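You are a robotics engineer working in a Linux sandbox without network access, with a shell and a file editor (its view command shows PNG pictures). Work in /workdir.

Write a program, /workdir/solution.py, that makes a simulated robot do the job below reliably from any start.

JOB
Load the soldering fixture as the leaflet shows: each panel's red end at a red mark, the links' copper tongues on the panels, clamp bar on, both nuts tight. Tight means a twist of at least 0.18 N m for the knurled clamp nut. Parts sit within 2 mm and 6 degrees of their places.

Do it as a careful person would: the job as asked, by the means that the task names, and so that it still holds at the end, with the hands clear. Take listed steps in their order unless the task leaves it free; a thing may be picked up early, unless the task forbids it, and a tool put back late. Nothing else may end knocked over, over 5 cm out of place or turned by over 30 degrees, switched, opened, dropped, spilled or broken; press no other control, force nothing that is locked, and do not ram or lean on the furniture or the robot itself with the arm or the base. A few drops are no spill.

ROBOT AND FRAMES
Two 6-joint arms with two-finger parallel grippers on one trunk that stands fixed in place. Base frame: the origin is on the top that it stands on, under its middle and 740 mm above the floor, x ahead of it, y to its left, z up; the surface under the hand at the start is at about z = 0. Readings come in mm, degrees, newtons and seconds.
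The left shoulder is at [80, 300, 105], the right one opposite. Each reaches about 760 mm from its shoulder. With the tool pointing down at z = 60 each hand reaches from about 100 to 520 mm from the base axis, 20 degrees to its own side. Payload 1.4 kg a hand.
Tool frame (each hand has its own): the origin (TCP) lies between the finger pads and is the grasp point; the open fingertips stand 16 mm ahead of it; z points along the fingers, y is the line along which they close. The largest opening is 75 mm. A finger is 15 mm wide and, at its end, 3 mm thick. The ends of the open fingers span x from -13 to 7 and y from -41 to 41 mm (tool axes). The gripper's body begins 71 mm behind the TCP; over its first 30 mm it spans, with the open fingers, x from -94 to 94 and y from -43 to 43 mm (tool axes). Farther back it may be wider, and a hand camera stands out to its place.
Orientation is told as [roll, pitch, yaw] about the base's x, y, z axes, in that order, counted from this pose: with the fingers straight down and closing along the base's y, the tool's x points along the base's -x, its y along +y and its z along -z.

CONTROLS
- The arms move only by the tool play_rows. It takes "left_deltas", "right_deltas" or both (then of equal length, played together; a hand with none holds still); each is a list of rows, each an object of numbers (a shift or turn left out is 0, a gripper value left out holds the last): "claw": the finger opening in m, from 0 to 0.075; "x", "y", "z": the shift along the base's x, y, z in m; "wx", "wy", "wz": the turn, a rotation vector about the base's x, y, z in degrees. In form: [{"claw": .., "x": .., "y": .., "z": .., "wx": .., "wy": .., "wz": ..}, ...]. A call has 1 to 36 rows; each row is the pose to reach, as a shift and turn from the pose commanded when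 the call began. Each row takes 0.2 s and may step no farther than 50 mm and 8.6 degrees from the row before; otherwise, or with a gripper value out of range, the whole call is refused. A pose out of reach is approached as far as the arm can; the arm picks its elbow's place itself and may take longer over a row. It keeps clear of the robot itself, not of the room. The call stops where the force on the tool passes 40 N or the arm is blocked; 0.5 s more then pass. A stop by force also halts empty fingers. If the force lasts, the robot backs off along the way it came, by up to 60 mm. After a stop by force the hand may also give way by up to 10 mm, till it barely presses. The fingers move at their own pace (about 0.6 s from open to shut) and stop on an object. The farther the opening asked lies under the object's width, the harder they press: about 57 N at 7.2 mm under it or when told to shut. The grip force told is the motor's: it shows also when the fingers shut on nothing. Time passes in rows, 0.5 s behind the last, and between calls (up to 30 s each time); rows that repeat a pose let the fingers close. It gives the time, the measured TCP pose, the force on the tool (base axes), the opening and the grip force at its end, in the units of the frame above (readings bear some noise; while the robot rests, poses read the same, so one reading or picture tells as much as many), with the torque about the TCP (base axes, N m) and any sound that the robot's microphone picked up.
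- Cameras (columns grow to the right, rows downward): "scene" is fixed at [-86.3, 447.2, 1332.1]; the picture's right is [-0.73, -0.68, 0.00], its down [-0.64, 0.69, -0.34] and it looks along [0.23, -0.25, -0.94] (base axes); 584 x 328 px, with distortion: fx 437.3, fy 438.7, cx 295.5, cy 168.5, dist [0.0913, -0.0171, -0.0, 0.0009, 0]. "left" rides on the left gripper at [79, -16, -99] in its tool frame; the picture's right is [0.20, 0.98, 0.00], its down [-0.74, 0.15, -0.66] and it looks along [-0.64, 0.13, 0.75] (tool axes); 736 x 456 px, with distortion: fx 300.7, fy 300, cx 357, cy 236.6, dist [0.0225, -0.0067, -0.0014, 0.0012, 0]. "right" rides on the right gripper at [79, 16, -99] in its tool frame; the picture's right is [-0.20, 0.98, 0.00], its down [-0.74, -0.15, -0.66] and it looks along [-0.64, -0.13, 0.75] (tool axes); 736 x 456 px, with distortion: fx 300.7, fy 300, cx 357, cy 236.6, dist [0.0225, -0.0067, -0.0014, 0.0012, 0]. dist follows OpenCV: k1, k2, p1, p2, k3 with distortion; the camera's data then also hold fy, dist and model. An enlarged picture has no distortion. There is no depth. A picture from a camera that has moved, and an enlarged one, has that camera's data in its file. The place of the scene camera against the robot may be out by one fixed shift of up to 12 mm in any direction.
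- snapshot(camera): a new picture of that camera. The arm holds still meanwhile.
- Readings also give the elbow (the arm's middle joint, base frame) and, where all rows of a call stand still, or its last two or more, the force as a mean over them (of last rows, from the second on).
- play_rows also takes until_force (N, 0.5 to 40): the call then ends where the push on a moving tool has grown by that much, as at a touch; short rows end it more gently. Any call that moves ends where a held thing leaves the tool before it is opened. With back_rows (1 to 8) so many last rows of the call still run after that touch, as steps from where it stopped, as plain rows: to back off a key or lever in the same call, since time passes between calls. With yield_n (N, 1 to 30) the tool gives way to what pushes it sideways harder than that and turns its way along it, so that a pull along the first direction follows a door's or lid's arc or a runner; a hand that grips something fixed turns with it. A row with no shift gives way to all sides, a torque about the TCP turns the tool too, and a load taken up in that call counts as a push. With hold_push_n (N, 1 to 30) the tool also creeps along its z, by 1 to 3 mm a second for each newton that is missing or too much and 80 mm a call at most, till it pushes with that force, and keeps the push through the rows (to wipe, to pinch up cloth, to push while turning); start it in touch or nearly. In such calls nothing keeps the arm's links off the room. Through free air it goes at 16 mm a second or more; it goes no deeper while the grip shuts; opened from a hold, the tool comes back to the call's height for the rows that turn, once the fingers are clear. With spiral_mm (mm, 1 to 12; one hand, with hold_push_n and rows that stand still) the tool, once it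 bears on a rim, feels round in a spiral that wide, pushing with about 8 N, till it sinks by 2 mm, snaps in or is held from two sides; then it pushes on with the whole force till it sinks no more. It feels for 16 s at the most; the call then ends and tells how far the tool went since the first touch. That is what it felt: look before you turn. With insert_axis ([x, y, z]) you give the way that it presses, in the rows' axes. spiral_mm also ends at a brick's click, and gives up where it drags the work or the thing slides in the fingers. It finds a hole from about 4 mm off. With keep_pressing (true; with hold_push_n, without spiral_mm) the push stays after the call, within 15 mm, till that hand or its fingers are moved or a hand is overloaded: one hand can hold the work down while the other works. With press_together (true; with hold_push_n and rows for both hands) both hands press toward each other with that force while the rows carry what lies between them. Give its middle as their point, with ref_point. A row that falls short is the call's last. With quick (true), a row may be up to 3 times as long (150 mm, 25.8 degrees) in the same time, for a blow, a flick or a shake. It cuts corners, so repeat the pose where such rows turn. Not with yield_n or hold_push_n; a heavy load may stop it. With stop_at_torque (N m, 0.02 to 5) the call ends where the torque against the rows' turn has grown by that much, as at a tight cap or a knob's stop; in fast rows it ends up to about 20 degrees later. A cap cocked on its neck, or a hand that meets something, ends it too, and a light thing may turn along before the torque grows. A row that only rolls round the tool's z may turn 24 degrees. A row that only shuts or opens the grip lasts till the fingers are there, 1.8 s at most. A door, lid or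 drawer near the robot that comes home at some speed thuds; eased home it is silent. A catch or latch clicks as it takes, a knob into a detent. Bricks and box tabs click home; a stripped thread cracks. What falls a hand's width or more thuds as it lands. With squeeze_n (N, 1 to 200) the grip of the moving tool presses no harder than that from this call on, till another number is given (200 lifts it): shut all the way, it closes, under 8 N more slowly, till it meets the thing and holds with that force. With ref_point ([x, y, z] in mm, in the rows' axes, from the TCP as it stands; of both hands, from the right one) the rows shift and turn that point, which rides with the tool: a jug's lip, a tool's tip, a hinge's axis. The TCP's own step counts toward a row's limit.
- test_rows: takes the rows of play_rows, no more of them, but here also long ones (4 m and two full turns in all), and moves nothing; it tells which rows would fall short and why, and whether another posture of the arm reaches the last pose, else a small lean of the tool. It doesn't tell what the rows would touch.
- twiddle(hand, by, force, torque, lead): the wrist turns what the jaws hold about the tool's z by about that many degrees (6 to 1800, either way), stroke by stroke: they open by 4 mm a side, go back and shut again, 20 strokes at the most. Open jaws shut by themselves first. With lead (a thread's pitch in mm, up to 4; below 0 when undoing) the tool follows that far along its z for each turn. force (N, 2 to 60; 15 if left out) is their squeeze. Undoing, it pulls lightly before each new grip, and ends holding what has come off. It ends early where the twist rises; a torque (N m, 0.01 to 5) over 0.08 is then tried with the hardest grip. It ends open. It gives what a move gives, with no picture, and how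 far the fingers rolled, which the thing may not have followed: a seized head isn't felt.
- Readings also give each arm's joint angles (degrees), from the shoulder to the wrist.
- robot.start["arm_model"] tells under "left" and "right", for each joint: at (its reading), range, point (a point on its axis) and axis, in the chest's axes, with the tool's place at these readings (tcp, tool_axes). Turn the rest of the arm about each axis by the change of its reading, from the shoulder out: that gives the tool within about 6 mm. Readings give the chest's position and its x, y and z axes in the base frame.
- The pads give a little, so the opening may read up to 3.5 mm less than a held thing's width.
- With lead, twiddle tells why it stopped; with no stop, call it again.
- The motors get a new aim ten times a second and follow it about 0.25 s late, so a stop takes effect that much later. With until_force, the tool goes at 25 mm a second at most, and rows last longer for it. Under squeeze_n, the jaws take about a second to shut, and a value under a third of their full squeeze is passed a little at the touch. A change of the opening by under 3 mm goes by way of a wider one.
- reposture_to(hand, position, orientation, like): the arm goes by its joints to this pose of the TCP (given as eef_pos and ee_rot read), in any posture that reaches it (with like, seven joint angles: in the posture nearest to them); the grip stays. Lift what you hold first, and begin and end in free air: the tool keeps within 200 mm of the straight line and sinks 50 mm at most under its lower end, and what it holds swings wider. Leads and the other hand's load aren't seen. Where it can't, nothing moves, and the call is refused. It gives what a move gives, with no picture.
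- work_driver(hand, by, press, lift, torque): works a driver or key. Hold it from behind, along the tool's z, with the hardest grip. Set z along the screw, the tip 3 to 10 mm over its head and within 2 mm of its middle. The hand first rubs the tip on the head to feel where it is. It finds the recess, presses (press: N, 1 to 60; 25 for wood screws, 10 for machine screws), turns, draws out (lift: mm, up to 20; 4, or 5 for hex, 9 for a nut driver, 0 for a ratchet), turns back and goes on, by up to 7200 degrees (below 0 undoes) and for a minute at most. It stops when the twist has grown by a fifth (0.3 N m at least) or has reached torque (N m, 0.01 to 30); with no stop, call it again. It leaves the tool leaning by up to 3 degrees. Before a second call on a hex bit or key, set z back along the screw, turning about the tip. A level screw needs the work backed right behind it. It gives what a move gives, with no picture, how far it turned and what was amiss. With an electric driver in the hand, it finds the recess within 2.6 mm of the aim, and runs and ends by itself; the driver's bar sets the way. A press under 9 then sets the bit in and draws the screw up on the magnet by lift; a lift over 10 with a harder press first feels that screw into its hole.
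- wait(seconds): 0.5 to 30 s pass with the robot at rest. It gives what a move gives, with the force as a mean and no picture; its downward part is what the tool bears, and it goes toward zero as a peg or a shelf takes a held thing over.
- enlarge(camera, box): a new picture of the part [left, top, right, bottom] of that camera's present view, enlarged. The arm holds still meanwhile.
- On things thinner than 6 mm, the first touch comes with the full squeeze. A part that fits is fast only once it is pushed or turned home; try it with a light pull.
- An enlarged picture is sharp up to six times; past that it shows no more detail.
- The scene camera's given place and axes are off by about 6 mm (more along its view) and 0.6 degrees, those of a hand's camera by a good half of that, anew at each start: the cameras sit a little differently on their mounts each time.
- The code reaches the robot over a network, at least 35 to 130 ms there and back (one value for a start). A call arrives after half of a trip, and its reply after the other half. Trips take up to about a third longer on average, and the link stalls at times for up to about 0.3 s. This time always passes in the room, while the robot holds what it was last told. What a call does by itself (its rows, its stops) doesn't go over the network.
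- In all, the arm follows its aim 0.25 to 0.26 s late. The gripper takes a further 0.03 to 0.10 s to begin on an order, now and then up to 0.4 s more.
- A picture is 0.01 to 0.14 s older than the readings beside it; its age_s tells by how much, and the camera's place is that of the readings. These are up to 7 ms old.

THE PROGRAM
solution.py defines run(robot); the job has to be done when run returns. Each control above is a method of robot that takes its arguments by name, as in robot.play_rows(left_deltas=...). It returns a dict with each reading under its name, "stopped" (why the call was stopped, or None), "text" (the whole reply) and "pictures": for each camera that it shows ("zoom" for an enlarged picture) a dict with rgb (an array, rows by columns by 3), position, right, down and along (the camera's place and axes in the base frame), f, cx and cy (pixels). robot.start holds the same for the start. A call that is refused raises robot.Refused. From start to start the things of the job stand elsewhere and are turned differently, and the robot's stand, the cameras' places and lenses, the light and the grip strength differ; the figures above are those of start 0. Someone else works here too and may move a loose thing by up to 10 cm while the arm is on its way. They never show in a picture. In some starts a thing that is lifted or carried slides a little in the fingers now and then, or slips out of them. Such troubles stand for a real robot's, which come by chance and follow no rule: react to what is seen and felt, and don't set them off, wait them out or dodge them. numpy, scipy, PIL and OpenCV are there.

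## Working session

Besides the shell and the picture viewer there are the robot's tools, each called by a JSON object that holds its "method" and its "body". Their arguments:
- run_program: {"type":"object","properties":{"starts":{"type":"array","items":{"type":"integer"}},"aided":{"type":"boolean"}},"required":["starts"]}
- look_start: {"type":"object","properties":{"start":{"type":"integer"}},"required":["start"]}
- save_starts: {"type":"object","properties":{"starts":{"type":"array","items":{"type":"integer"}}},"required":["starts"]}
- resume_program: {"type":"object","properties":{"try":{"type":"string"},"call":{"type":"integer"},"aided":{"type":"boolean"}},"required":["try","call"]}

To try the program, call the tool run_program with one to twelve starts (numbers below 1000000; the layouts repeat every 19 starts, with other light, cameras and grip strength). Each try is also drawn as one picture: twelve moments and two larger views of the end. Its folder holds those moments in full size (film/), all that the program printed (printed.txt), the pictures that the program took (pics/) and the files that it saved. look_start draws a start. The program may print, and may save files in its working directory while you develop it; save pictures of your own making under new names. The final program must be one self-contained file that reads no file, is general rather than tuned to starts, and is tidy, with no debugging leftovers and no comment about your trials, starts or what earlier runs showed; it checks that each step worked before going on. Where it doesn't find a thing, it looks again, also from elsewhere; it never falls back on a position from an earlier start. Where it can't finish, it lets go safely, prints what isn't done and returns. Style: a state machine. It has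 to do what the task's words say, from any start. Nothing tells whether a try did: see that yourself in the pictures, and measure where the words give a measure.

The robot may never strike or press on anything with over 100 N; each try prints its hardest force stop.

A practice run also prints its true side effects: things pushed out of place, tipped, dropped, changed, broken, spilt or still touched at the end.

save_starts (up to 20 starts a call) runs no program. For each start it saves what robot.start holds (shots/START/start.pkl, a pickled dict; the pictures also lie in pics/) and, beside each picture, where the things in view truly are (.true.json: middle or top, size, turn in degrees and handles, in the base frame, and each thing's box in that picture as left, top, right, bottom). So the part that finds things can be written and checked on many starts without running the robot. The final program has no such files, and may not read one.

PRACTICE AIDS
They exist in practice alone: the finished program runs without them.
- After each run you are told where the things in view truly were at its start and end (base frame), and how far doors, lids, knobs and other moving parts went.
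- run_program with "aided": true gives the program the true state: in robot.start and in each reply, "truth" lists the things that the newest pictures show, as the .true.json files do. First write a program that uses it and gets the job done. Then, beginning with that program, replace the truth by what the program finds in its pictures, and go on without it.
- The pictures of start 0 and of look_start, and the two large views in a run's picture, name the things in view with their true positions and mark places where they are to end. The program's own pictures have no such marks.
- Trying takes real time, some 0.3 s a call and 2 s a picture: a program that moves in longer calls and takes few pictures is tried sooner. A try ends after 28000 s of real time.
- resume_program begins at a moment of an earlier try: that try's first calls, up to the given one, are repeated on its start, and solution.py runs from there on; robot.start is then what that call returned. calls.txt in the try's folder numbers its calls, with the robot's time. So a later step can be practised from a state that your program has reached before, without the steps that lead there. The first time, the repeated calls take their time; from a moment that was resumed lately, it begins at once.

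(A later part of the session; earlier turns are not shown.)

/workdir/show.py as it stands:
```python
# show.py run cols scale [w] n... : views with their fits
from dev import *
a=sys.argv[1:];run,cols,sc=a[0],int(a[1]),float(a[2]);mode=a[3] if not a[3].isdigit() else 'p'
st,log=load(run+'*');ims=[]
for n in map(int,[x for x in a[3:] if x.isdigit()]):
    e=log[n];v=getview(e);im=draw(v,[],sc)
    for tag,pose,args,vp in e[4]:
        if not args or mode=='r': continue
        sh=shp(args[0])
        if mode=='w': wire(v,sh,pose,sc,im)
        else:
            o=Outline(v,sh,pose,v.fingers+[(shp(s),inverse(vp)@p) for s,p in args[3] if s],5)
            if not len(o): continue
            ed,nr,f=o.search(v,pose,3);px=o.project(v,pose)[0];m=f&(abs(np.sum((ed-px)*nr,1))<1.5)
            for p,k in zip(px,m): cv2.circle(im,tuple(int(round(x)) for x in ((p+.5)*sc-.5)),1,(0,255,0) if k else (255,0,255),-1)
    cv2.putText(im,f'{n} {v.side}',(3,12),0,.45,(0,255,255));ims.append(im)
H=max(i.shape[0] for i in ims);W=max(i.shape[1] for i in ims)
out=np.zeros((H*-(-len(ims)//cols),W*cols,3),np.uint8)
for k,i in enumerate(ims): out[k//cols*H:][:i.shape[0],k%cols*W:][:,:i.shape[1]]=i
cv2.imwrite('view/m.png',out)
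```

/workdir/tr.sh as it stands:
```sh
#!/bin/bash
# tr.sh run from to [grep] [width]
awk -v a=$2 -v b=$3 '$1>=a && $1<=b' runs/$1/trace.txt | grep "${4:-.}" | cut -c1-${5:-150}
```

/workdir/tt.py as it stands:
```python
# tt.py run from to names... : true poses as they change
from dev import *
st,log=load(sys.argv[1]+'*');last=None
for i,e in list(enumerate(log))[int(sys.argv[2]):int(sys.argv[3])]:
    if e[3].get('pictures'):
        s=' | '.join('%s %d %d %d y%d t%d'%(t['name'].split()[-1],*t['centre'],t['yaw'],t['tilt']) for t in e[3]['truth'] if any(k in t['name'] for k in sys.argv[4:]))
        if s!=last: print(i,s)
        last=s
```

{"method": "run_program", "body": {"starts": [57,39,59,41,63,48,61,64,46,47,49,54], "aided": true}}

```text
start 57: the program ran to its end; ended at 824 s after 722 calls; force stops 0; side effects: none; picture: runs/053_start57/film.png
truly, at the start (base frame, mm): red-tipped solar panel middle [200.0, 389.0, 17.0], turned -91.0 degrees; red-tipped solar panel middle [198.0, 297.0, 17.0], turned 89.0 degrees; red-tipped solar panel middle [264.0, 388.0, 17.0], turned 89.0 degrees; red-tipped solar panel middle [262.0, 296.0, 17.0], turned -91.0 degrees; red-tipped solar panel middle [327.0, 341.0, 17.0], turned -91.0 degrees; tab link middle [104.0, -30.0, 11.0], turned -92.0 degrees; tab link middle [137.0, -188.0, 11.0], turned 110.0 degrees; tab link middle [289.0, -180.0, 15.0], turned -174.0 degrees; tab link middle [306.0, -321.0, 15.0], turned -95.0 degrees; clamp bar middle [394.0, 85.0, 6.0], turned 93.0 degrees; knurled clamp nut middle [369.0, -176.0, 12.0], turned 41.0 degrees; knurled clamp nut middle [352.0, -354.0, 12.0], turned 58.0 degrees; black parts tray middle [314.0, -268.0, 5.0], turned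 -95.0 degrees; panel rest middle [263.0, 342.0, 8.0], turned -91.0 degrees; leaflet middle [596.0, 60.0, 133.0], turned -90.0 degrees
truly, at the end (base frame, mm): red-tipped solar panel middle [262.0, 118.0, 22.0], turned 180.0 degrees; red-tipped solar panel middle [262.0, 2.0, 22.0], turned -180.0 degrees; red-tipped solar panel middle [262.0, -56.0, 22.0], turned 0.0 degrees; red-tipped solar panel middle [262.0, 176.0, 22.0], turned 0.0 degrees; red-tipped solar panel middle [262.0, 60.0, 22.0], turned 0.0 degrees; tab link middle [297.0, 147.0, 23.0], turned -90.0 degrees; tab link middle [228.0, -27.0, 23.0], turned 90.0 degrees; tab link middle [296.0, 31.0, 23.0], turned -90.0 degrees; tab link middle [227.0, 89.0, 23.0], turned 90.0 degrees; clamp bar middle [262.0, 60.0, 29.0], turned 90.0 degrees; knurled clamp nut middle [262.0, 218.0, 43.0], turned -6.0 degrees; knurled clamp nut middle [262.0, -98.0, 43.0], turned 138.0 degrees; panel rest middle [263.0, 342.0, 8.0], turned -91.0 degrees; black parts tray middle [314.0, -268.0, 5.0], turned -95.0 degrees
The fixture is loaded and both nuts are tight.
real s 1395 cpu 111 calls 722

start 39: the program ran to its end; ended at 968 s after 759 calls; force stops 4, the hardest at 48 N; side effects: none; picture: runs/053_start39/film.png
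truly, at the start (base frame, mm): red-tipped solar panel middle [304.0, 208.0, 17.0], turned -116.0 degrees; red-tipped solar panel middle [264.0, 125.0, 17.0], turned 64.0 degrees; red-tipped solar panel middle [361.0, 180.0, 17.0], turned 64.0 degrees; red-tipped solar panel middle [321.0, 97.0, 17.0], turned -116.0 degrees; red-tipped solar panel middle [399.0, 110.0, 17.0], turned -116.0 degrees; tab link middle [147.0, -410.0, 11.0], turned -25.0 degrees; tab link middle [182.0, -554.0, 11.0], turned 24.0 degrees; tab link middle [245.0, -376.0, 12.0], turned -178.0 degrees; tab link middle [298.0, -609.0, 15.0], turned 135.0 degrees; clamp bar middle [390.0, -213.0, 6.0], turned -86.0 degrees; knurled clamp nut middle [374.0, -476.0, 12.0], turned -72.0 degrees; knurled clamp nut middle [365.0, -590.0, 12.0], turned -99.0 degrees; leaflet middle [569.0, -253.0, 133.0], turned -95.0 degrees; panel rest middle [341.0, 138.0, 8.0], turned -116.0 degrees; black parts tray middle [316.0, -542.0, 5.0], turned -99.0 degrees
truly, at the end (base frame, mm): red-tipped solar panel middle [262.0, -132.0, 22.0], turned -180.0 degrees; red-tipped solar panel middle [262.0, -190.0, 21.0], turned 0.0 degrees; red-tipped solar panel middle [262.0, -74.0, 22.0], turned 0.0 degrees; red-tipped solar panel middle [262.0, -248.0, 22.0], turned -180.0 degrees; red-tipped solar panel middle [262.0, -306.0, 21.0], turned 0.0 degrees; tab link middle [228.0, -161.0, 23.0], turned 90.0 degrees; tab link middle [228.0, -277.0, 23.0], turned 90.0 degrees; tab link middle [297.0, -103.0, 23.0], turned -90.0 degrees; tab link middle [296.0, -219.0, 23.0], turned -90.0 degrees; clamp bar middle [263.0, -190.0, 29.0], turned -90.0 degrees; knurled clamp nut middle [262.0, -32.0, 43.0], turned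 39.0 degrees; black parts tray middle [316.0, -542.0, 5.0], turned -99.0 degrees; panel rest middle [341.0, 138.0, 8.0], turned -116.0 degrees; leaflet middle [569.0, -253.0, 133.0], turned -95.0 degrees
Setback with the panel 5: the part is not seen in the fingers.
Setback with the nut beside panel 5: the fixture is not seen where it should be.
The clamp bar is no longer in its place.
Setback with the clamp bar: the right arm was stopped in row 1 (right hand): the force on the tool passed its limit at 44 N (the readings are from after the stop); the commanded pose is now the measured one.
Setback with the clamp bar: the right arm was stopped in row 4 (right hand): the force on the tool passed its limit at 40 N (the readings are from after the stop); the commanded pose is now the measured one.
Setback with the clamp bar: the right arm was stopped in row 1 (right hand): the held thing left the tool; the commanded pose is now the measured one.
Setback with the clamp bar: the right arm was stopped in row 2 (right hand): the force on the tool passed its limit at 45 N (the readings are from after the stop); the commanded pose is now the measured one.
Setback with the clamp bar: the right arm was stopped in row 5 (right hand): the held thing left the tool; the commanded pose is now the measured one.
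Setback with the clamp bar: the part is not where it was.
Setback with the clamp bar: the right arm was stopped in row 1 (right hand): the force on the tool passed its limit at 48 N (the readings are from after the stop); the commanded pose is now the measured one.
Setback with the clamp bar: the right arm was stopped in row 5 (right hand): the held thing left the tool; the commanded pose is now the measured one.
Not done: clamp bar.
real s 1569 cpu 139 calls 759

start 59: the program ran to its end; ended at 806 s after 760 calls; force stops 0; side effects: none; picture: runs/053_start59/film.png
truly, at the start (base frame, mm): red-tipped solar panel middle [136.0, 186.0, 17.0], turned -103.0 degrees; red-tipped solar panel middle [115.0, 97.0, 17.0], turned 77.0 degrees; red-tipped solar panel middle [198.0, 172.0, 17.0], turned 77.0 degrees; red-tipped solar panel middle [177.0, 82.0, 17.0], turned -103.0 degrees; red-tipped solar panel middle [250.0, 113.0, 17.0], turned -103.0 degrees; tab link middle [178.0, -498.0, 15.0], turned -141.0 degrees; tab link middle [140.0, -581.0, 15.0], turned -112.0 degrees; tab link middle [269.0, -498.0, 15.0], turned -117.0 degrees; tab link middle [213.0, -587.0, 15.0], turned 82.0 degrees; clamp bar middle [359.0, -120.0, 6.0], turned -88.0 degrees; knurled clamp nut middle [455.0, -442.0, 8.0], turned -168.0 degrees; knurled clamp nut middle [260.0, -652.0, 12.0], turned -76.0 degrees; leaflet middle [559.0, -170.0, 133.0], turned -82.0 degrees; panel rest middle [188.0, 127.0, 8.0], turned -103.0 degrees; black parts tray middle [213.0, -554.0, 5.0], turned -112.0 degrees
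truly, at the end (base frame, mm): red-tipped solar panel middle [262.0, -132.0, 22.0], turned 180.0 degrees; red-tipped solar panel middle [262.0, -306.0, 22.0], turned 0.0 degrees; red-tipped solar panel middle [262.0, -190.0, 22.0], turned 0.0 degrees; red-tipped solar panel middle [262.0, -248.0, 22.0], turned 180.0 degrees; red-tipped solar panel middle [262.0, -74.0, 22.0], turned 0.0 degrees; tab link middle [227.0, -161.0, 23.0], turned 90.0 degrees; tab link middle [228.0, -277.0, 23.0], turned 90.0 degrees; tab link middle [296.0, -103.0, 23.0], turned -90.0 degrees; tab link middle [297.0, -219.0, 23.0], turned -90.0 degrees; clamp bar middle [263.0, -190.0, 29.0], turned -90.0 degrees; knurled clamp nut middle [262.0, -32.0, 43.0], turned -53.0 degrees; knurled clamp nut middle [262.0, -348.0, 43.0], turned -95.0 degrees; black parts tray middle [213.0, -554.0, 5.0], turned -112.0 degrees; panel rest middle [188.0, 127.0, 8.0], turned -103.0 degrees; leaflet middle [559.0, -170.0, 133.0], turned -82.0 degrees
The fixture is loaded and both nuts are tight.
real s 1383 cpu 102 calls 760

start 41: the program ran to its end; ended at 784 s after 722 calls; force stops 0; side effects: none; picture: runs/053_start41/film.png
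truly, at the start (base frame, mm): red-tipped solar panel middle [135.0, 119.0, 17.0], turned -73.0 degrees; red-tipped solar panel middle [163.0, 31.0, 17.0], turned 107.0 degrees; red-tipped solar panel middle [196.0, 138.0, 17.0], turned 107.0 degrees; red-tipped solar panel middle [224.0, 50.0, 17.0], turned -73.0 degrees; red-tipped solar panel middle [271.0, 113.0, 17.0], turned -73.0 degrees; tab link middle [165.0, -367.0, 11.0], turned 27.0 degrees; tab link middle [151.0, -534.0, 11.0], turned -88.0 degrees; tab link middle [295.0, -462.0, 15.0], turned -90.0 degrees; tab link middle [287.0, -589.0, 15.0], turned -175.0 degrees; clamp bar middle [379.0, -169.0, 6.0], turned 88.0 degrees; knurled clamp nut middle [365.0, -433.0, 12.0], turned 103.0 degrees; knurled clamp nut middle [361.0, -523.0, 12.0], turned -23.0 degrees; leaflet middle [581.0, -210.0, 133.0], turned -94.0 degrees; black parts tray middle [297.0, -515.0, 5.0], turned -90.0 degrees; panel rest middle [210.0, 94.0, 8.0], turned -73.0 degrees
truly, at the end (base frame, mm): red-tipped solar panel middle [262.0, -248.0, 22.0], turned 180.0 degrees; red-tipped solar panel middle [262.0, -306.0, 22.0], turned 0.0 degrees; red-tipped solar panel middle [262.0, -190.0, 22.0], turned 0.0 degrees; red-tipped solar panel middle [262.0, -132.0, 22.0], turned -180.0 degrees; red-tipped solar panel middle [262.0, -74.0, 22.0], turned 0.0 degrees; tab link middle [227.0, -277.0, 23.0], turned 90.0 degrees; tab link middle [297.0, -219.0, 23.0], turned -90.0 degrees; tab link middle [228.0, -161.0, 23.0], turned 90.0 degrees; tab link middle [297.0, -103.0, 23.0], turned -90.0 degrees; clamp bar middle [262.0, -190.0, 29.0], turned 90.0 degrees; knurled clamp nut middle [262.0, -32.0, 43.0], turned 88.0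 degrees; knurled clamp nut middle [262.0, -348.0, 43.0], turned -69.0 degrees; black parts tray middle [297.0, -515.0, 5.0], turned -90.0 degrees; panel rest middle [210.0, 94.0, 8.0], turned -73.0 degrees; leaflet middle [581.0, -210.0, 133.0], turned -94.0 degrees
Setback with the link between panels 1 and 2: the part is not where it was.
The fixture is loaded and both nuts are tight.
real s 1285 cpu 90 calls 722

start 63: the program ran to its end; ended at 805 s after 747 calls; force stops 0; side effects: none; picture: runs/053_start63/film.png
truly, at the start (base frame, mm): red-tipped solar panel middle [81.0, 550.0, 17.0], turned -52.0 degrees; red-tipped solar panel middle [137.0, 477.0, 17.0], turned 128.0 degrees; red-tipped solar panel middle [131.0, 589.0, 17.0], turned 128.0 degrees; red-tipped solar panel middle [187.0, 516.0, 17.0], turned -52.0 degrees; red-tipped solar panel middle [210.0, 591.0, 17.0], turned -52.0 degrees; tab link middle [183.0, -114.0, 15.0], turned 90.0 degrees; tab link middle [169.0, -206.0, 15.0], turned -85.0 degrees; tab link middle [214.0, 9.0, 11.0], turned 7.0 degrees; tab link middle [224.0, -202.0, 15.0], turned -85.0 degrees; clamp bar middle [352.0, 237.0, 6.0], turned -95.0 degrees; knurled clamp nut middle [283.0, -131.0, 12.0], turned -49.0 degrees; knurled clamp nut middle [380.0, -141.0, 8.0], turned 17.0 degrees; leaflet middle [559.0, 92.0, 133.0], turned -85.0 degrees; black parts tray middle [222.0, -149.0, 5.0], turned -85.0 degrees; panel rest middle [159.0, 552.0, 8.0], turned -52.0 degrees
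truly, at the end (base frame, mm): red-tipped solar panel middle [262.0, 152.0, 22.0], turned 180.0 degrees; red-tipped solar panel middle [262.0, 326.0, 22.0], turned 0.0 degrees; red-tipped solar panel middle [262.0, 94.0, 22.0], turned 0.0 degrees; red-tipped solar panel middle [262.0, 268.0, 22.0], turned 180.0 degrees; red-tipped solar panel middle [262.0, 210.0, 22.0], turned 0.0 degrees; tab link middle [228.0, 239.0, 23.0], turned 90.0 degrees; tab link middle [297.0, 297.0, 23.0], turned -90.0 degrees; tab link middle [296.0, 181.0, 23.0], turned -90.0 degrees; tab link middle [227.0, 123.0, 23.0], turned 90.0 degrees; clamp bar middle [263.0, 210.0, 29.0], turned -90.0 degrees; knurled clamp nut middle [262.0, 368.0, 43.0], turned 118.0 degrees; knurled clamp nut middle [262.0, 52.0, 43.0], turned -49.0 degrees; panel rest middle [159.0, 552.0, 8.0], turned -52.0 degrees; black parts tray middle [222.0, -149.0, 5.0], turned -85.0 degrees
The fixture is loaded and both nuts are tight.
real s 1369 cpu 94 calls 747

start 48: the program ran to its end; ended at 865 s after 763 calls; force stops 0; side effects: none; picture: runs/053_start48/film.png
truly, at the start (base frame, mm): red-tipped solar panel middle [115.0, 156.0, 17.0], turned -97.0 degrees; red-tipped solar panel middle [103.0, 65.0, 17.0], turned 83.0 degrees; red-tipped solar panel middle [178.0, 148.0, 17.0], turned 83.0 degrees; red-tipped solar panel middle [166.0, 57.0, 17.0], turned -97.0 degrees; red-tipped solar panel middle [236.0, 94.0, 17.0], turned -97.0 degrees; tab link middle [136.0, -537.0, 11.0], turned 168.0 degrees; tab link middle [202.0, -603.0, 15.0], turned -99.0 degrees; tab link middle [273.0, -508.0, 15.0], turned -99.0 degrees; tab link middle [256.0, -612.0, 15.0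], turned -99.0 degrees; clamp bar middle [435.0, -185.0, 6.0], turned 95.0 degrees; knurled clamp nut middle [323.0, -572.0, 12.0], turned 178.0 degrees; knurled clamp nut middle [280.0, -688.0, 9.0], turned -121.0 degrees; leaflet middle [586.0, -199.0, 133.0], turned -87.0 degrees; black parts tray middle [267.0, -560.0, 5.0], turned -99.0 degrees; panel rest middle [172.0, 102.0, 8.0], turned -97.0 degrees
truly, at the end (base frame, mm): red-tipped solar panel middle [262.0, -248.0, 22.0], turned -180.0 degrees; red-tipped solar panel middle [262.0, -306.0, 22.0], turned 0.0 degrees; red-tipped solar panel middle [262.0, -190.0, 22.0], turned 0.0 degrees; red-tipped solar panel middle [262.0, -132.0, 22.0], turned 179.0 degrees; red-tipped solar panel middle [262.0, -74.0, 22.0], turned 0.0 degrees; tab link middle [297.0, -103.0, 23.0], turned -90.0 degrees; tab link middle [228.0, -277.0, 23.0], turned 90.0 degrees; tab link middle [228.0, -161.0, 23.0], turned 90.0 degrees; tab link middle [296.0, -219.0, 23.0], turned -90.0 degrees; clamp bar middle [262.0, -189.0, 29.0], turned 90.0 degrees; knurled clamp nut middle [262.0, -32.0, 43.0], turned -67.0 degrees; knurled clamp nut middle [262.0, -348.0, 43.0], turned -56.0 degrees; black parts tray middle [267.0, -560.0, 5.0], turned -99.0 degrees; panel rest middle [172.0, 102.0, 8.0], turned -97.0 degrees; leaflet middle [586.0, -199.0, 133.0], turned -87.0 degrees
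The fixture is loaded and both nuts are tight.
real s 1462 cpu 113 calls 763

start 61: the program ran to its end; ended at 897 s after 685 calls; force stops 0; side effects: none; picture: runs/053_start61/film.png
truly, at the start (base frame, mm): red-tipped solar panel middle [304.0, 369.0, 17.0], turned -106.0 degrees; red-tipped solar panel middle [279.0, 281.0, 17.0], turned 74.0 degrees; red-tipped solar panel middle [366.0, 352.0, 17.0], turned 74.0 degrees; red-tipped solar panel middle [340.0, 263.0, 17.0], turned -106.0 degrees; red-tipped solar panel middle [414.0, 290.0, 17.0], turned -106.0 degrees; tab link middle [215.0, -342.0, 15.0], turned 67.0 degrees; tab link middle [172.0, -453.0, 11.0], turned 54.0 degrees; tab link middle [293.0, -437.0, 15.0], turned -173.0 degrees; clamp bar middle [438.0, -122.0, 6.0], turned 93.0 degrees; knurled clamp nut middle [347.0, -311.0, 12.0], turned 155.0 degrees; knurled clamp nut middle [397.0, -397.0, 10.0], turned 118.0 degrees; panel rest middle [353.0, 308.0, 8.0], turned -106.0 degrees; black parts tray middle [277.0, -341.0, 5.0], turned -79.0 degrees; leaflet middle [586.0, -20.0, 133.0], turned -91.0 degrees
truly, at the end (base frame, mm): red-tipped solar panel middle [262.0, -106.0, 22.0], turned 0.0 degrees; red-tipped solar panel middle [262.0, 68.0, 22.0], turned 180.0 degrees; red-tipped solar panel middle [262.0, 126.0, 22.0], turned 0.0 degrees; red-tipped solar panel middle [262.0, 10.0, 22.0], turned 0.0 degrees; red-tipped solar panel middle [262.0, -48.0, 22.0], turned 180.0 degrees; tab link middle [227.0, 39.0, 23.0], turned 90.0 degrees; tab link middle [297.0, 97.0, 23.0], turned -90.0 degrees; tab link middle [297.0, -19.0, 23.0], turned -90.0 degrees; tab link middle [228.0, -77.0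, 23.0], turned 90.0 degrees; clamp bar middle [262.0, 9.0, 29.0], turned 90.0 degrees; knurled clamp nut middle [262.0, -148.0, 43.0], turned 150.0 degrees; knurled clamp nut middle [262.0, 168.0, 43.0], turned 61.0 degrees; black parts tray middle [277.0, -341.0, 5.0], turned -79.0 degrees; panel rest middle [353.0, 308.0, 8.0], turned -106.0 degrees
Setback with the link between panels 1 and 2: the part is not where it was.
Setback with the nut beside panel 1: the part is not where it was.
Setback with the nut beside panel 1: the part is not where it was.
The fixture is loaded and both nuts are tight.
real s 1426 cpu 101 calls 685

start 64: the program ran to its end; ended at 744 s after 592 calls; force stops 0; side effects: none; picture: runs/053_start64/film.png
truly, at the start (base frame, mm): red-tipped solar panel middle [187.0, 237.0, 17.0], turned -78.0 degrees; red-tipped solar panel middle [206.0, 147.0, 17.0], turned 102.0 degrees; red-tipped solar panel middle [250.0, 250.0, 17.0], turned 102.0 degrees; red-tipped solar panel middle [269.0, 160.0, 17.0], turned -78.0 degrees; red-tipped solar panel middle [322.0, 218.0, 17.0], turned -78.0 degrees; tab link middle [228.0, -411.0, 15.0], turned -65.0 degrees; tab link middle [153.0, -540.0, 11.0], turned -34.0 degrees; tab link middle [293.0, -316.0, 15.0], turned 137.0 degrees; tab link middle [290.0, -454.0, 15.0], turned -88.0 degrees; clamp bar middle [368.0, -95.0, 6.0], turned -89.0 degrees; knurled clamp nut middle [451.0, -470.0, 8.0], turned 179.0 degrees; knurled clamp nut middle [334.0, -471.0, 12.0], turned -103.0 degrees; black parts tray middle [291.0, -401.0, 5.0], turned -88.0 degrees; panel rest middle [259.0, 205.0, 8.0], turned -78.0 degrees
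truly, at the end (base frame, mm): red-tipped solar panel middle [262.0, -90.0, 22.0], turned 0.0 degrees; red-tipped solar panel middle [262.0, -206.0, 22.0], turned 0.0 degrees; red-tipped solar panel middle [262.0, -32.0, 22.0], turned 180.0 degrees; red-tipped solar panel middle [262.0, -148.0, 22.0], turned -180.0 degrees; red-tipped solar panel middle [262.0, 26.0, 22.0], turned 0.0 degrees; tab link middle [228.0, -61.0, 23.0], turned 90.0 degrees; tab link middle [227.0, -177.0, 23.0], turned 90.0 degrees; tab link middle [296.0, -3.0, 23.0], turned -90.0 degrees; tab link middle [297.0, -119.0, 23.0], turned -90.0 degrees; clamp bar middle [262.0, -90.0, 29.0], turned -90.0 degrees; knurled clamp nut middle [262.0, 68.0, 43.0], turned -35.0 degrees; knurled clamp nut middle [262.0, -248.0, 43.0], turned -148.0 degrees; black parts tray middle [291.0, -401.0, 5.0], turned -88.0 degrees; panel rest middle [259.0, 205.0, 8.0], turned -78.0 degrees
The fixture is loaded and both nuts are tight.
real s 1236 cpu 88 calls 592

start 46: the program ran to its end; ended at 764 s after 632 calls; force stops 0; side effects: none; picture: runs/053_start46/film.png
truly, at the start (base frame, mm): red-tipped solar panel middle [119.0, 128.0, 17.0], turned -86.0 degrees; red-tipped solar panel middle [125.0, 36.0, 17.0], turned 94.0 degrees; red-tipped solar panel middle [183.0, 133.0, 17.0], turned 94.0 degrees; red-tipped solar panel middle [189.0, 41.0, 17.0], turned -86.0 degrees; red-tipped solar panel middle [250.0, 91.0, 17.0], turned -86.0 degrees; tab link middle [153.0, -440.0, 15.0], turned -87.0 degrees; tab link middle [332.0, -650.0, 11.0], turned 162.0 degrees; tab link middle [214.0, -542.0, 15.0], turned -87.0 degrees; clamp bar middle [372.0, -149.0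, 6.0], turned -94.0 degrees; knurled clamp nut middle [297.0, -468.0, 12.0], turned 126.0 degrees; knurled clamp nut middle [403.0, -515.0, 8.0], turned -14.0 degrees; leaflet middle [555.0, -147.0, 133.0], turned -79.0 degrees; black parts tray middle [214.0, -489.0, 5.0], turned -87.0 degrees; panel rest middle [186.0, 87.0, 8.0], turned -86.0 degrees
truly, at the end (base frame, mm): red-tipped solar panel middle [262.0, -74.0, 22.0], turned 0.0 degrees; red-tipped solar panel middle [262.0, -306.0, 22.0], turned 0.0 degrees; red-tipped solar panel middle [262.0, -190.0, 22.0], turned 0.0 degrees; red-tipped solar panel middle [262.0, -132.0, 22.0], turned 180.0 degrees; red-tipped solar panel middle [262.0, -248.0, 22.0], turned 180.0 degrees; tab link middle [228.0, -277.0, 23.0], turned 90.0 degrees; tab link middle [297.0, -219.0, 23.0], turned -90.0 degrees; tab link middle [228.0, -161.0, 23.0], turned 90.0 degrees; tab link middle [296.0, -103.0, 23.0], turned -90.0 degrees; clamp bar middle [263.0, -190.0, 29.0], turned -90.0 degrees; knurled clamp nut middle [262.0, -32.0, 43.0], turned -118.0 degrees; knurled clamp nut middle [262.0, -348.0, 43.0], turned 34.0 degrees; black parts tray middle [214.0, -489.0, 5.0], turned -87.0 degrees; panel rest middle [186.0, 87.0, 8.0], turned -86.0 degrees
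The fixture is loaded and both nuts are tight.
real s 1313 cpu 97 calls 632

start 47: the program ran to its end; ended at 919 s after 849 calls; force stops 0; side effects: none; picture: runs/053_start47/film.png
truly, at the start (base frame, mm): red-tipped solar panel middle [273.0, 257.0, 17.0], turned -91.0 degrees; red-tipped solar panel middle [272.0, 165.0, 17.0], turned 89.0 degrees; red-tipped solar panel middle [337.0, 257.0, 17.0], turned 89.0 degrees; red-tipped solar panel middle [336.0, 165.0, 17.0], turned -91.0 degrees; red-tipped solar panel middle [401.0, 210.0, 17.0], turned -91.0 degrees; tab link middle [177.0, -347.0, 15.0], turned -94.0 degrees; tab link middle [169.0, -452.0, 15.0], turned -94.0 degrees; tab link middle [283.0, -337.0, 15.0], turned -9.0 degrees; tab link middle [204.0, -501.0, 16.0], turned 86.0 degrees; clamp bar middle [368.0, -188.0, 6.0], turned 90.0 degrees; knurled clamp nut middle [377.0, -415.0, 8.0], turned 28.0 degrees; knurled clamp nut middle [303.0, -510.0, 12.0], turned -5.0 degrees; panel rest middle [337.0, 211.0, 8.0], turned -91.0 degrees; leaflet middle [540.0, -123.0, 133.0], turned -93.0 degrees; black parts tray middle [230.0, -404.0, 5.0], turned -94.0 degrees
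truly, at the end (base frame, mm): red-tipped solar panel middle [262.0, 26.0, 22.0], turned 0.0 degrees; red-tipped solar panel middle [262.0, -206.0, 22.0], turned 0.0 degrees; red-tipped solar panel middle [262.0, -90.0, 22.0], turned 0.0 degrees; red-tipped solar panel middle [262.0, -148.0, 21.0], turned 180.0 degrees; red-tipped solar panel middle [262.0, -32.0, 22.0], turned 180.0 degrees; tab link middle [296.0, -3.0, 23.0], turned -90.0 degrees; tab link middle [228.0, -61.0, 23.0], turned 90.0 degrees; tab link middle [297.0, -119.0, 23.0], turned -90.0 degrees; tab link middle [227.0, -177.0, 23.0], turned 90.0 degrees; clamp bar middle [262.0, -91.0, 29.0], turned 90.0 degrees; knurled clamp nut middle [262.0, -248.0, 43.0], turned -83.0 degrees; knurled clamp nut middle [262.0, 68.0, 43.0], turned -174.0 degrees; black parts tray middle [233.0, -405.0, 5.0], turned -93.0 degrees; panel rest middle [337.0, 211.0, 8.0], turned -91.0 degrees
The fixture is loaded and both nuts are tight.
real s 1491 cpu 89 calls 849

start 49: the program ran to its end; ended at 524 s after 457 calls; force stops 0; side effects: none; picture: runs/053_start49/film.png
truly, at the start (base frame, mm): red-tipped solar panel middle [187.0, 208.0, 17.0], turned -92.0 degrees; red-tipped solar panel middle [184.0, 116.0, 17.0], turned 88.0 degrees; red-tipped solar panel middle [251.0, 205.0, 17.0], turned 88.0 degrees; red-tipped solar panel middle [248.0, 113.0, 17.0], turned -92.0 degrees; red-tipped solar panel middle [313.0, 157.0, 17.0], turned -92.0 degrees; tab link middle [154.0, -449.0, 15.0], turned -102.0 degrees; tab link middle [131.0, -552.0, 15.0], turned -102.0 degrees; tab link middle [185.0, -564.0, 15.0], turned -102.0 degrees; clamp bar middle [348.0,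 -202.0, 6.0], turned 91.0 degrees; knurled clamp nut middle [319.0, -412.0, 9.0], turned -129.0 degrees; knurled clamp nut middle [451.0, -407.0, 8.0], turned -14.0 degrees; leaflet middle [559.0, -131.0, 133.0], turned -92.0 degrees; panel rest middle [249.0, 159.0, 8.0], turned -92.0 degrees; black parts tray middle [199.0, -513.0, 5.0], turned -102.0 degrees
truly, at the end (base frame, mm): red-tipped solar panel middle [262.0, -74.0, 22.0], turned 0.0 degrees; red-tipped solar panel middle [262.0, -306.0, 22.0], turned 0.0 degrees; red-tipped solar panel middle [262.0, -190.0, 22.0], turned 0.0 degrees; red-tipped solar panel middle [262.0, -248.0, 22.0], turned 180.0 degrees; red-tipped solar panel middle [262.0, -132.0, 22.0], turned 180.0 degrees; tab link middle [154.0, -449.0, 15.0], turned -102.0 degrees; tab link middle [296.0, -103.0, 23.0], turned -90.0 degrees; tab link middle [246.0, -578.0, 15.0], turned -100.0 degrees; clamp bar middle [348.0, -202.0, 6.0], turned 91.0 degrees; knurled clamp nut middle [319.0, -412.0, 9.0], turned -129.0 degrees; knurled clamp nut middle [451.0, -407.0, 8.0], turned -14.0 degrees; black parts tray middle [199.0, -513.0, 5.0], turned -102.0 degrees; panel rest middle [249.0, 159.0, 8.0], turned -92.0 degrees
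Setback with the link between panels 1 and 2: the part does not lie under the hand as it seemed to.
Setback with the link between panels 3 and 4: the part is not where it was.
Setback with the link between panels 3 and 4: the part is not where it was.
A link was not found.
A link was not found.
Setback with the link between panels 3 and 4: the part is not where it was.
Not done: link between panels 3 and 4, link between panels 2 and 3, link between panels 4 and 5, clamp bar, nut beside panel 1, nut beside panel 5.
real s 750 cpu 55 calls 457

start 54: the program ran to its end; ended at 1013 s after 923 calls; force stops 0; side effects: none; picture: runs/053_start54/film.png
truly, at the start (base frame, mm): red-tipped solar panel middle [227.0, 239.0, 17.0], turned -118.0 degrees; red-tipped solar panel middle [183.0, 158.0, 17.0], turned 62.0 degrees; red-tipped solar panel middle [284.0, 209.0, 17.0], turned 62.0 degrees; red-tipped solar panel middle [240.0, 128.0, 17.0], turned -118.0 degrees; red-tipped solar panel middle [318.0, 138.0, 17.0], turned -118.0 degrees; tab link middle [146.0, -439.0, 16.0], turned -90.0 degrees; tab link middle [149.0, -585.0, 15.0], turned -90.0 degrees; tab link middle [208.0, -472.0, 15.0], turned 31.0 degrees; tab link middle [244.0, -593.0, 15.0], turned 26.0 degrees; clamp bar middle [414.0, -186.0, 6.0], turned 102.0 degrees; knurled clamp nut middle [404.0, -436.0, 8.0], turned 158.0 degrees; knurled clamp nut middle [349.0, -431.0, 8.0], turned -50.0 degrees; panel rest middle [262.0, 168.0, 8.0], turned -118.0 degrees; leaflet middle [596.0, -190.0, 133.0], turned -90.0 degrees; black parts tray middle [207.0, -532.0, 5.0], turned -90.0 degrees
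truly, at the end (base frame, mm): red-tipped solar panel middle [262.0, -74.0, 22.0], turned 0.0 degrees; red-tipped solar panel middle [262.0, -306.0, 22.0], turned 0.0 degrees; red-tipped solar panel middle [262.0, -190.0, 22.0], turned 0.0 degrees; red-tipped solar panel middle [262.0, -248.0, 22.0], turned -180.0 degrees; red-tipped solar panel middle [262.0, -132.0, 22.0], turned 180.0 degrees; tab link middle [228.0, -277.0, 23.0], turned 90.0 degrees; tab link middle [228.0, -161.0, 23.0], turned 90.0 degrees; tab link middle [296.0, -219.0, 23.0], turned -90.0 degrees; tab link middle [297.0, -103.0, 23.0], turned -90.0 degrees; clamp bar middle [263.0, -190.0, 29.0], turned 90.0 degrees; knurled clamp nut middle [262.0, -32.0, 43.0], turned 93.0 degrees; knurled clamp nut middle [262.0, -348.0, 43.0], turned -92.0 degrees; black parts tray middle [203.0, -527.0, 5.0], turned -88.0 degrees; panel rest middle [262.0, 168.0, 8.0], turned -118.0 degrees
The fixture is loaded and both nuts are tight.
real s 1612 cpu 90 calls 923
```

```bash
cd /workdir; ./tr.sh 053_start39 560 720 "nut \|fixture\|PRINT\|STATE\|inspect\|verify" 150 | cut -c1-140 | tail -62
```

```text
590 STATE RECOVER
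594 STATE CHOOSE
594 STATE TIGHTEN
598 fixture v597 (262.7 -190.9 -0.9 y0.2 t0.3) sh0.83 n340 m196 d[-0.3 -0.1 -0.9 -0.2 -0.1 0.1]
598 nut v597 (262.9 -348.6 40.4 y0.2 t0.3) sh0.98 n50 m47 d[-0.2 0. 5.7 0. -0.2 0. ]
603 fixture v602 (263.3 -190.8 0.2 y-0.3 t0.7) sh0.78 n193 m81 d[ 0.3 -0. 0.2 0.1 0.7 -0.3]
603 nut v602 (262.7 -348.8 40.4 y-0.2 t0.3) sh0.83 n50 m25 d[-0.4 0. 5.4 -0.1 -0.4 0.1]
617 fixture v616 (263.2 -190.5 0.2 y-0.2 t0.8) sh0.77 n196 m82 d[ 0.2 0.2 0.2 0. 0.8 -0.3]
617 nut v616 (262.7 -348.5 39.1 y-0.1 t0.4) sh0.82 n49 m22 d[-0.4 0. 4. -0.1 -0.4 0.1]
635 fixture v634 (263.4 -190.6 0.3 y-0.3 t0.8) sh0.78 n201 m87 d[ 0.4 0.2 0.3 0. 0.8 -0.4]
635 nut v634 (262.8 -348.6 37.3 y-0.3 t0.4) sh0.80 n48 m21 d[-0.3 0.1 2.1 -0.1 -0.4 0. ]
650 fixture v649 (263.3 -190.7 0.0 y-0.2 t0.8) sh0.76 n204 m72 d[ 0.3 0. 0. 0. 0.8 -0.3]
650 nut v649 (262.8 -348.7 35.7 y-0.2 t0.4) sh0.83 n50 m26 d[-0.4 0. 0.7 -0.1 -0.4 0. ]
655 fixture v654 (263.3 -190.7 0.3 y-0.2 t0.8) sh0.77 n204 m84 d[ 0.3 0. 0.3 0.1 0.7 -0.3]
655 nut v654 (262.7 -348.8 35.2 y-0.3 t0.3) sh0.90 n54 m37 d[-0.4 0. 0.3 -0.1 -0.5 -0. ]
670 fixture v669 (262.7 -191.0 0.2 y-0.2 t0.3) sh0.88 n267 m195 d[-0.3 -0.3 0.2 0. 0.3 -0.2]
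670 nut v669 (262.4 -349.0 34.6 y-0.2 t0.3) sh1.00 n58 m58 d[-0. 0.1 -0.5 -0.1 -0. -0.1]
677 STATE VERIFY
680 fixture v679 (262.7 -191.3 -0.4 y-0.1 t0.1) sh0.87 n369 m263 d[-0.3 -0.5 -0.4 -0.1 0.1 -0.2]
680 verify v679 (262.1 -349.1 35.2 y-0.1 t0.2) sh0.98 n48 m46 d[-0.2 0.1 0.4 0. -0.2 0. ]
680 STATE INSPECT
682 fixture v681 (262.8 -191.0 -0.1 y-0.0 t0.2) sh0.90 n903 m713 d[-0.1 -0.2 -0.1 0. 0.2 -0.1]
682   inspect panel 1 v681 (262.7 -75.1 19.8 y180.0 t0.2) sh0.92 n45 m37 d[ 0.2 0.1 -0.1 -0.1 0.1 0. ]
682   inspect panel 3 v681 (263.1 -191.3 19.9 y-180.0 t0.3) sh0.93 n62 m52 d[-0.2 0.3 0. -0.1 -0. 0.1]
682   inspect panel 5 v681 (263.0 -307.2 20.0 y180.0 t0.1) sh0.97 n70 m66 d[-0.3 0.2 0.2 0.1 0.1 0. ]
682   inspect panel 2 v681 (262.3 -133.3 19.5 y0.1 t0.2) sh0.92 n56 m45 d[-0.6 -0.3 -0.4 0.1 -0.2 0.1]
682   inspect panel 4 v681 (262.9 -248.6 20.0 y0.2 t0.1) sh0.98 n83 m78 d[ 0.1 0.4 0.2 -0.1 -0.3 0.3]
682   inspect link between panels 1 and 2 v681 (303.3 -104.3 12.0 y89.8 t0.6) sh0.93 n99 m82 d[-0.3 -0.7 0.2 0.4 0. -0.2]
682   inspect link between panels 3 and 4 v681 (303.0 -219.9 12.1 y89.9 t0.6) sh0.91 n117 m92 d[ 0.2 -0.5 0.3 0.4 0.1 -0. ]
682   inspect link between panels 2 and 3 v681 (223.2 -161.9 12.0 y-90.2 t0.1) sh0.94 n67 m59 d[-0. -0. -0. 0.2 0.1 -0.2]
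682   inspect link between panels 4 and 5 v681 (223.0 -278.1 11.9 y-90.5 t0.2) sh0.96 n73 m67 d[ 0.1 -0.1 0. 0.3 0.1 -0.4]
682   inspect clamp bar v681 (263.2 -191.1 23.1 y89.9 t0.3) sh0.74 n132 m38 d[-0.1 -0.3 0.2 0.1 0.1 -0. ]
682   inspect nut beside panel 1 v681 (262.7 -33.0 34.9 y-0.0 t0.2) sh1.00 n37 m37 d[-0.3 0. -0.1 0.1 -0.2 0. ]
682   inspect nut beside panel 5 v681 (262.7 -349.0 34.7 y-0.0 t0.1) sh1.00 n52 m52 d[-0.1 -0. -0.1 -0. -0.1 0. ]
684 fixture v683 (262.5 -190.8 -0.2 y0.1 t0.2) sh0.87 n671 m467 d[-0.4 0. -0.2 -0.1 0.2 0.1]
684   inspect clamp bar v683 (263.1 -190.7 22.9 y90.1 t0.3) sh0.58 n86 m-39 d[ 0. -0.5 0.1 0.1 0.1 0. ]
686 fixture v685 (263.6 -189.5 -0.4 y0.3 t0.3) sh0.73 n564 m144 d[ 0.7 1.3 -0.4 0.1 -0.3 0.3]
686   inspect clamp bar v685 (264.0 -189.6 22.4 y90.4 t0.1) sh0.62 n82 m-21 d[-0. -0.5 -0.2 0.2 0.2 0.1]
688 fixture v687 (262.8 -189.8 -0.0 y0.2 t0.7) sh0.87 n559 m395 d[-0.2 1. -0. -0.1 0.7 0.1]
688   inspect clamp bar v687 (263.6 -190.1 23.2 y90.0 t0.7) sh0.58 n71 m-33 d[-0. -0.4 0.1 0.1 -0. -0.1]
691 fixture v690 (262.5 -190.6 -0.4 y-0.1 t0.8) sh0.91 n710 m578 d[-0.6 0.3 -0.4 0.3 0.8 -0.1]
691   inspect clamp bar v690 (263.4 -190.7 22.7 y90.0 t0.8) sh0.64 n88 m-11 d[ 0. -0.5 0.1 0. -0.1 0.1]
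693 fixture v692 (262.7 -191.7 -0.5 y-0.0 t0.3) sh0.89 n715 m537 d[-0.5 -0.8 -0.5 -0.1 0.2 -0.1]
693   inspect clamp bar v692 (263.1 -191.8 22.6 y90.0 t0.3) sh0.74 n104 m30 d[-0.1 -0.3 0.1 0. 0.1 -0. ]
693 PRINT The clamp bar is no longer in its place.
693 STATE CHOOSE
693 STATE SEARCH
695 STATE CHOOSE
695 STATE APPROACH
698 STATE GRASP
704 STATE CARRY
706 PRINT Setback with the clamp bar: the right arm was stopped in row 1 (right hand): the force on the tool passed its limit at 44 N (the r
706 STATE RECOVER
706 STATE CARRY
708 PRINT Setback with the clamp bar: the right arm was stopped in row 4 (right hand): the force on the tool passed its limit at 40 N (the r
708 STATE RECOVER
708 STATE CARRY
710 PRINT Setback with the clamp bar: the right arm was stopped in row 1 (right hand): the held thing left the tool; the commanded pose is n
710 STATE RECOVER
714 STATE CHOOSE
714 STATE APPROACH
718 STATE GRASP
```

```bash
cd /workdir && ./tr.sh 053_start49 0 330 "link\|PRINT\|pregrasp" 150 | cut -c1-140 | head -70
```

```text
33   seen link v32 (213.5 -461.5 7.8 y77.3 t1.1) sh0.98 n97 m92
33   seen link v32 (190.2 -563.6 8.7 y77.3 t1.6) sh0.98 n91 m85
33   seen link v32 (160.9 -449.4 8.8 y76.8 t0.2) sh1.00 n87 m85
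33   seen link v32 (130.3 -554.8 2.1 y76.9 t0.9) sh1.00 n47 m46
41   seen link v40 (156.6 -451.0 7.5 y77.1 t0.9) sh0.95 n108 m96
41   seen link v40 (184.2 -564.6 11.5 y-102.1 t0.6) sh0.95 n84 m75
41   seen link v40 (133.5 -552.8 9.4 y77.6 t0.6) sh0.82 n130 m73
67 pregrasp v66 (189.1 207.3 13.9 y87.5 t0.3) sh0.99 n192 m188 d[-0.1 -0.3 -0.3 0. 0. 0.2]
88 pregrasp v87 (252.5 207.0 21.0 y-92.4 t1.2) sh0.93 n164 m138 d[-0.3 1.7 1.1 -0.2 0. -0.1]
112 pregrasp v111 (181.9 118.2 18.4 y-92.1 t1.0) sh0.99 n190 m186 d[-0.2 -0.4 0.1 -0.2 0. 0.2]
136 pregrasp v135 (314.9 156.3 13.9 y87.3 t0.4) sh0.99 n192 m188 d[-0.4 -0. -0.4 0.1 0.1 -0.1]
158 pregrasp v157 (246.9 115.2 17.6 y87.6 t0.8) sh1.00 n158 m158 d[-0.2 -0.6 0.3 0.1 -0.1 -0.1]
202 plan link between panels 1 and 2 right (184.2 -564.6 11.5 y-102.1 t0.6)->(302.8 -103.6 12.0 y89.8 t0.0) lean0 True c2
204   seen link v203 (189.6 -565.5 8.2 y77.4 t1.4) sh0.98 n104 m100
204   seen link v203 (136.2 -553.7 8.1 y77.2 t0.9) sh1.00 n88 m87
208 pregrasp v207 (189.6 -565.5 8.2 y77.4 t1.4) sh0.00 n0 m-238 d[ 0. 0. 0. 0. -0. -0.]
208 PRINT Setback with the link between panels 1 and 2: the part does not lie under the hand as it seemed to.
212   seen link v211 (136.3 -552.9 9.1 y77.3 t0.9) sh0.98 n86 m82
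239 plan link between panels 1 and 2 right (213.5 -461.5 7.8 y77.3 t1.1)->(302.8 -103.6 12.0 y89.8 t0.0) lean0 True c6
242   seen link v241 (212.6 -462.7 6.2 y77.6 t1.7) sh0.99 n88 m85
242   seen link v241 (159.5 -450.4 5.7 y77.7 t1.3) sh0.97 n87 m80
245 pregrasp v244 (212.2 -462.8 5.5 y77.5 t1.2) sh0.99 n116 m114 d[-0.1 0.3 -0.7 -0.5 -0.2 -0. ]
286 plan link between panels 3 and 4 right (189.6 -565.5 8.2 y77.4 t1.4)->(302.5 -219.4 12.0 y89.8 t0.0) lean0 True c1
290   seen link v289 (136.6 -553.3 6.7 y77.2 t1.0) sh1.00 n88 m86
290 PRINT Setback with the link between panels 3 and 4: the part is not where it was.
293   seen link v292 (136.4 -553.3 7.0 y77.1 t1.0) sh1.00 n86 m84
295   seen link v294 (136.4 -552.5 7.6 y77.6 t0.5) sh0.99 n154 m148
295   seen link v294 (159.1 -449.9 6.7 y77.7 t0.6) sh0.99 n138 m135
295   seen link v294 (237.3 -575.6 9.9 y-99.5 t1.9) sh0.76 n66 m21
320 plan link between panels 3 and 4 right (237.3 -575.6 9.9 y-99.5 t1.9)->(302.5 -219.4 12.0 y89.8 t0.0) lean0 True c1
322   seen link v321 (137.8 -552.7 7.3 y77.3 t0.6) sh1.00 n94 m93
322 PRINT Setback with the link between panels 3 and 4: the part is not where it was.
325   seen link v324 (137.8 -552.7 6.8 y77.5 t0.6) sh1.00 n93 m92
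327   seen link v326 (161.9 -449.7 8.4 y77.6 t0.7) sh1.00 n85 m85
327   seen link v326 (140.8 -550.9 10.2 y77.5 t0.8) sh1.00 n49 m49
329   seen link v328 (136.8 -552.5 8.3 y77.6 t3.0) sh1.00 n104 m102
329   seen link v328 (159.9 -449.8 9.9 y77.2 t1.5) sh1.00 n34 m34
```

```bash
cd /workdir && python3 tt.py 053_start49 200 300 link; python3 show.py 053_start49 2 1.0 p 203 211 289 294 && cp view/m.png view/m1.png && python3 show.py 053_start39 2 1.0 p 681 683 685 588
```

```text
203 link 154 -449 15 y-102 t0 | link 131 -552 15 y-102 t0 | link 208 -460 15 y-102 t0 | link 185 -564 15 y-102 t0
207 link 154 -449 15 y-102 t0 | link 131 -552 15 y-102 t0 | link 208 -460 15 y-102 t0 | link 246 -578 15 y-100 t90
248 link 154 -449 15 y-102 t0 | link 131 -552 15 y-102 t0 | link 206 -459 28 y-102 t1 | link 246 -578 15 y-100 t90
252 link 154 -449 15 y-102 t0 | link 131 -552 15 y-102 t0 | link 298 -104 46 y-90 t0 | link 246 -578 15 y-100 t90
254 link 154 -449 15 y-102 t0 | link 131 -552 15 y-102 t0 | link 296 -103 38 y-90 t0 | link 246 -578 15 y-100 t90
256 link 154 -449 15 y-102 t0 | link 131 -552 15 y-102 t0 | link 296 -103 30 y-90 t0 | link 246 -578 15 y-100 t90
258 link 154 -449 15 y-102 t0 | link 131 -552 15 y-102 t0 | link 296 -103 24 y-90 t0 | link 246 -578 15 y-100 t90
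261 link 154 -449 15 y-102 t0 | link 131 -552 15 y-102 t0 | link 296 -103 23 y-90 t0 | link 246 -578 15 y-100 t90Traceback (most recent call last):
  File "/workdir/show.py", line 6, in <module>
    e=log[n];v=getview(e);im=draw(v,[],sc)
               ~~~~~~~^^^
  File "/workdir/dev.py", line 65, in getview
    p=dict(list(e[3]['pictures'].values())[0]);p['rgb']=cv2.imdecode(p['rgb'],1);v=View(p);v.side='scene'
           ~~~~~~~~~~~~~~~~~~~~~~~~~~~~~~~^^^
IndexError: list index out of range
```

View /workdir/view/m1.png

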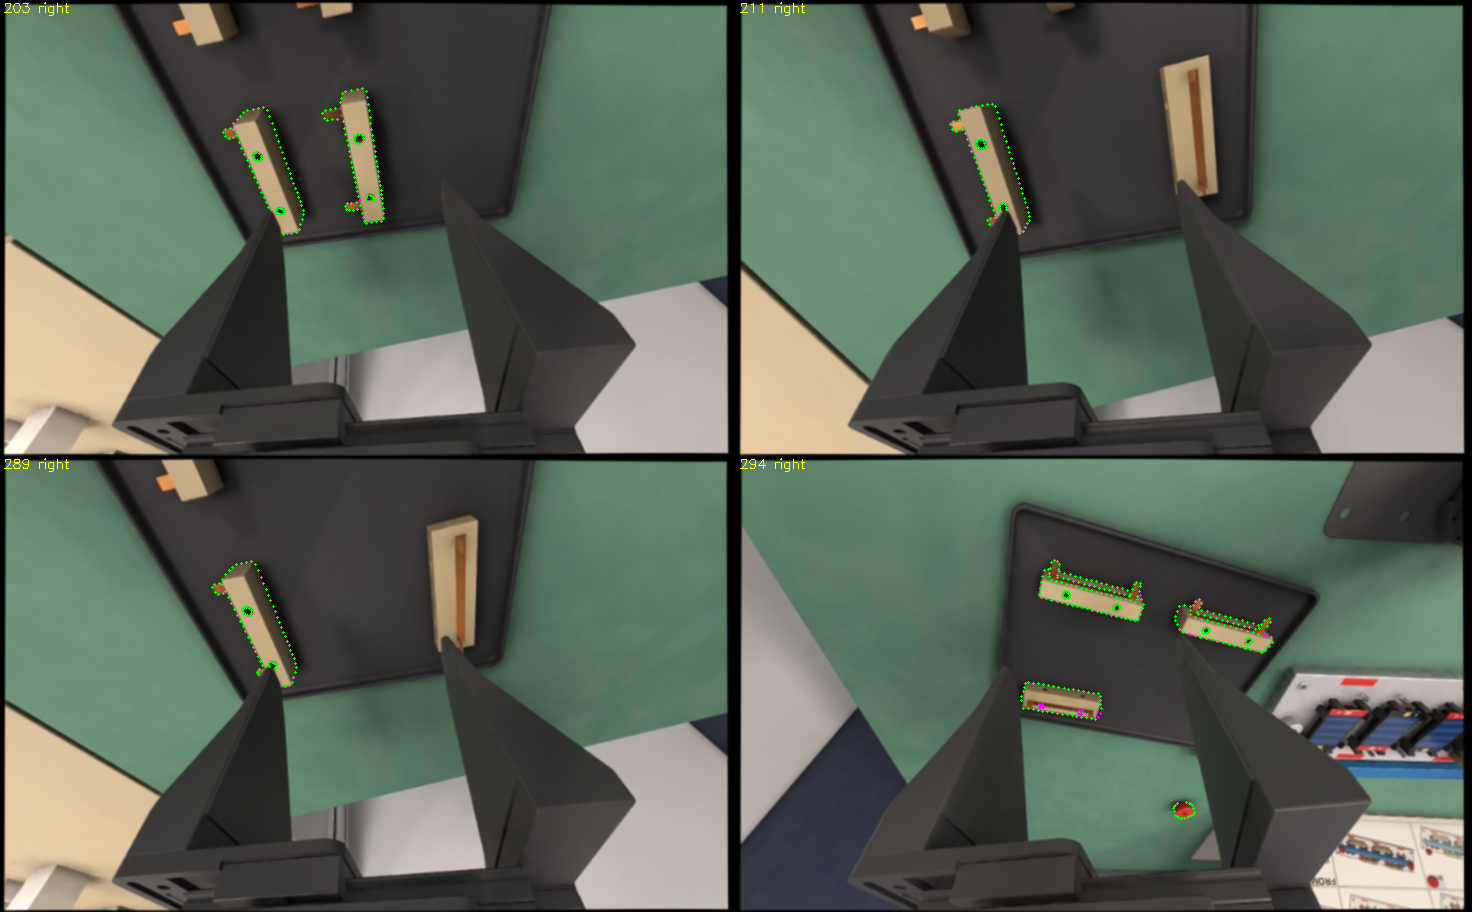

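```bash
cd /workdir && ./tr.sh 053_start39 575 590 "nut \|fixture\|PRINT\|STATE\|inspect\|verify" 130; python3 show.py 053_start39 2 1.0 p 681 683 685 589
```

```text
579 STATE CARRY
582 STATE SEAT
583 fixture v582 (261.9 -191.0 -0.5 y0.2 t0.3) sh0.91 n252 m204 d[-1.2 -0.2 -0.5 -0.1 0.3 0.2]
585 fixture v584 (262.1 -190.6 -0.4 y0.2 t0.2) sh0.91 n253 m205 d[-0.9 0.2 -0.4 -0.1 0.2 0.2]
587 fixture v586 (262.0 -190.4 -0.1 y0.2 t0.2) sh0.90 n253 m197 d[-1. 0.4 -0.1 -0. 0.2 0.2]
587 STATE TIGHTEN
590 fixture v589 (263.6 -190.3 3.7 y-0.2 t1.8) sh0.58 n159 m-69 d[ 0.6 0.5 3.7 1.8 0.1 -0.2]
590 fixture v589 (263.6 -190.3 3.7 y-0.2 t1.8) sh0.58 n159 m-69 d[ 0.6 0.5 3.7 1.8 0.1 -0.2]
590 PRINT Setback with the nut beside panel 5: the fixture is not seen where it should be.
590 STATE RECOVER
```

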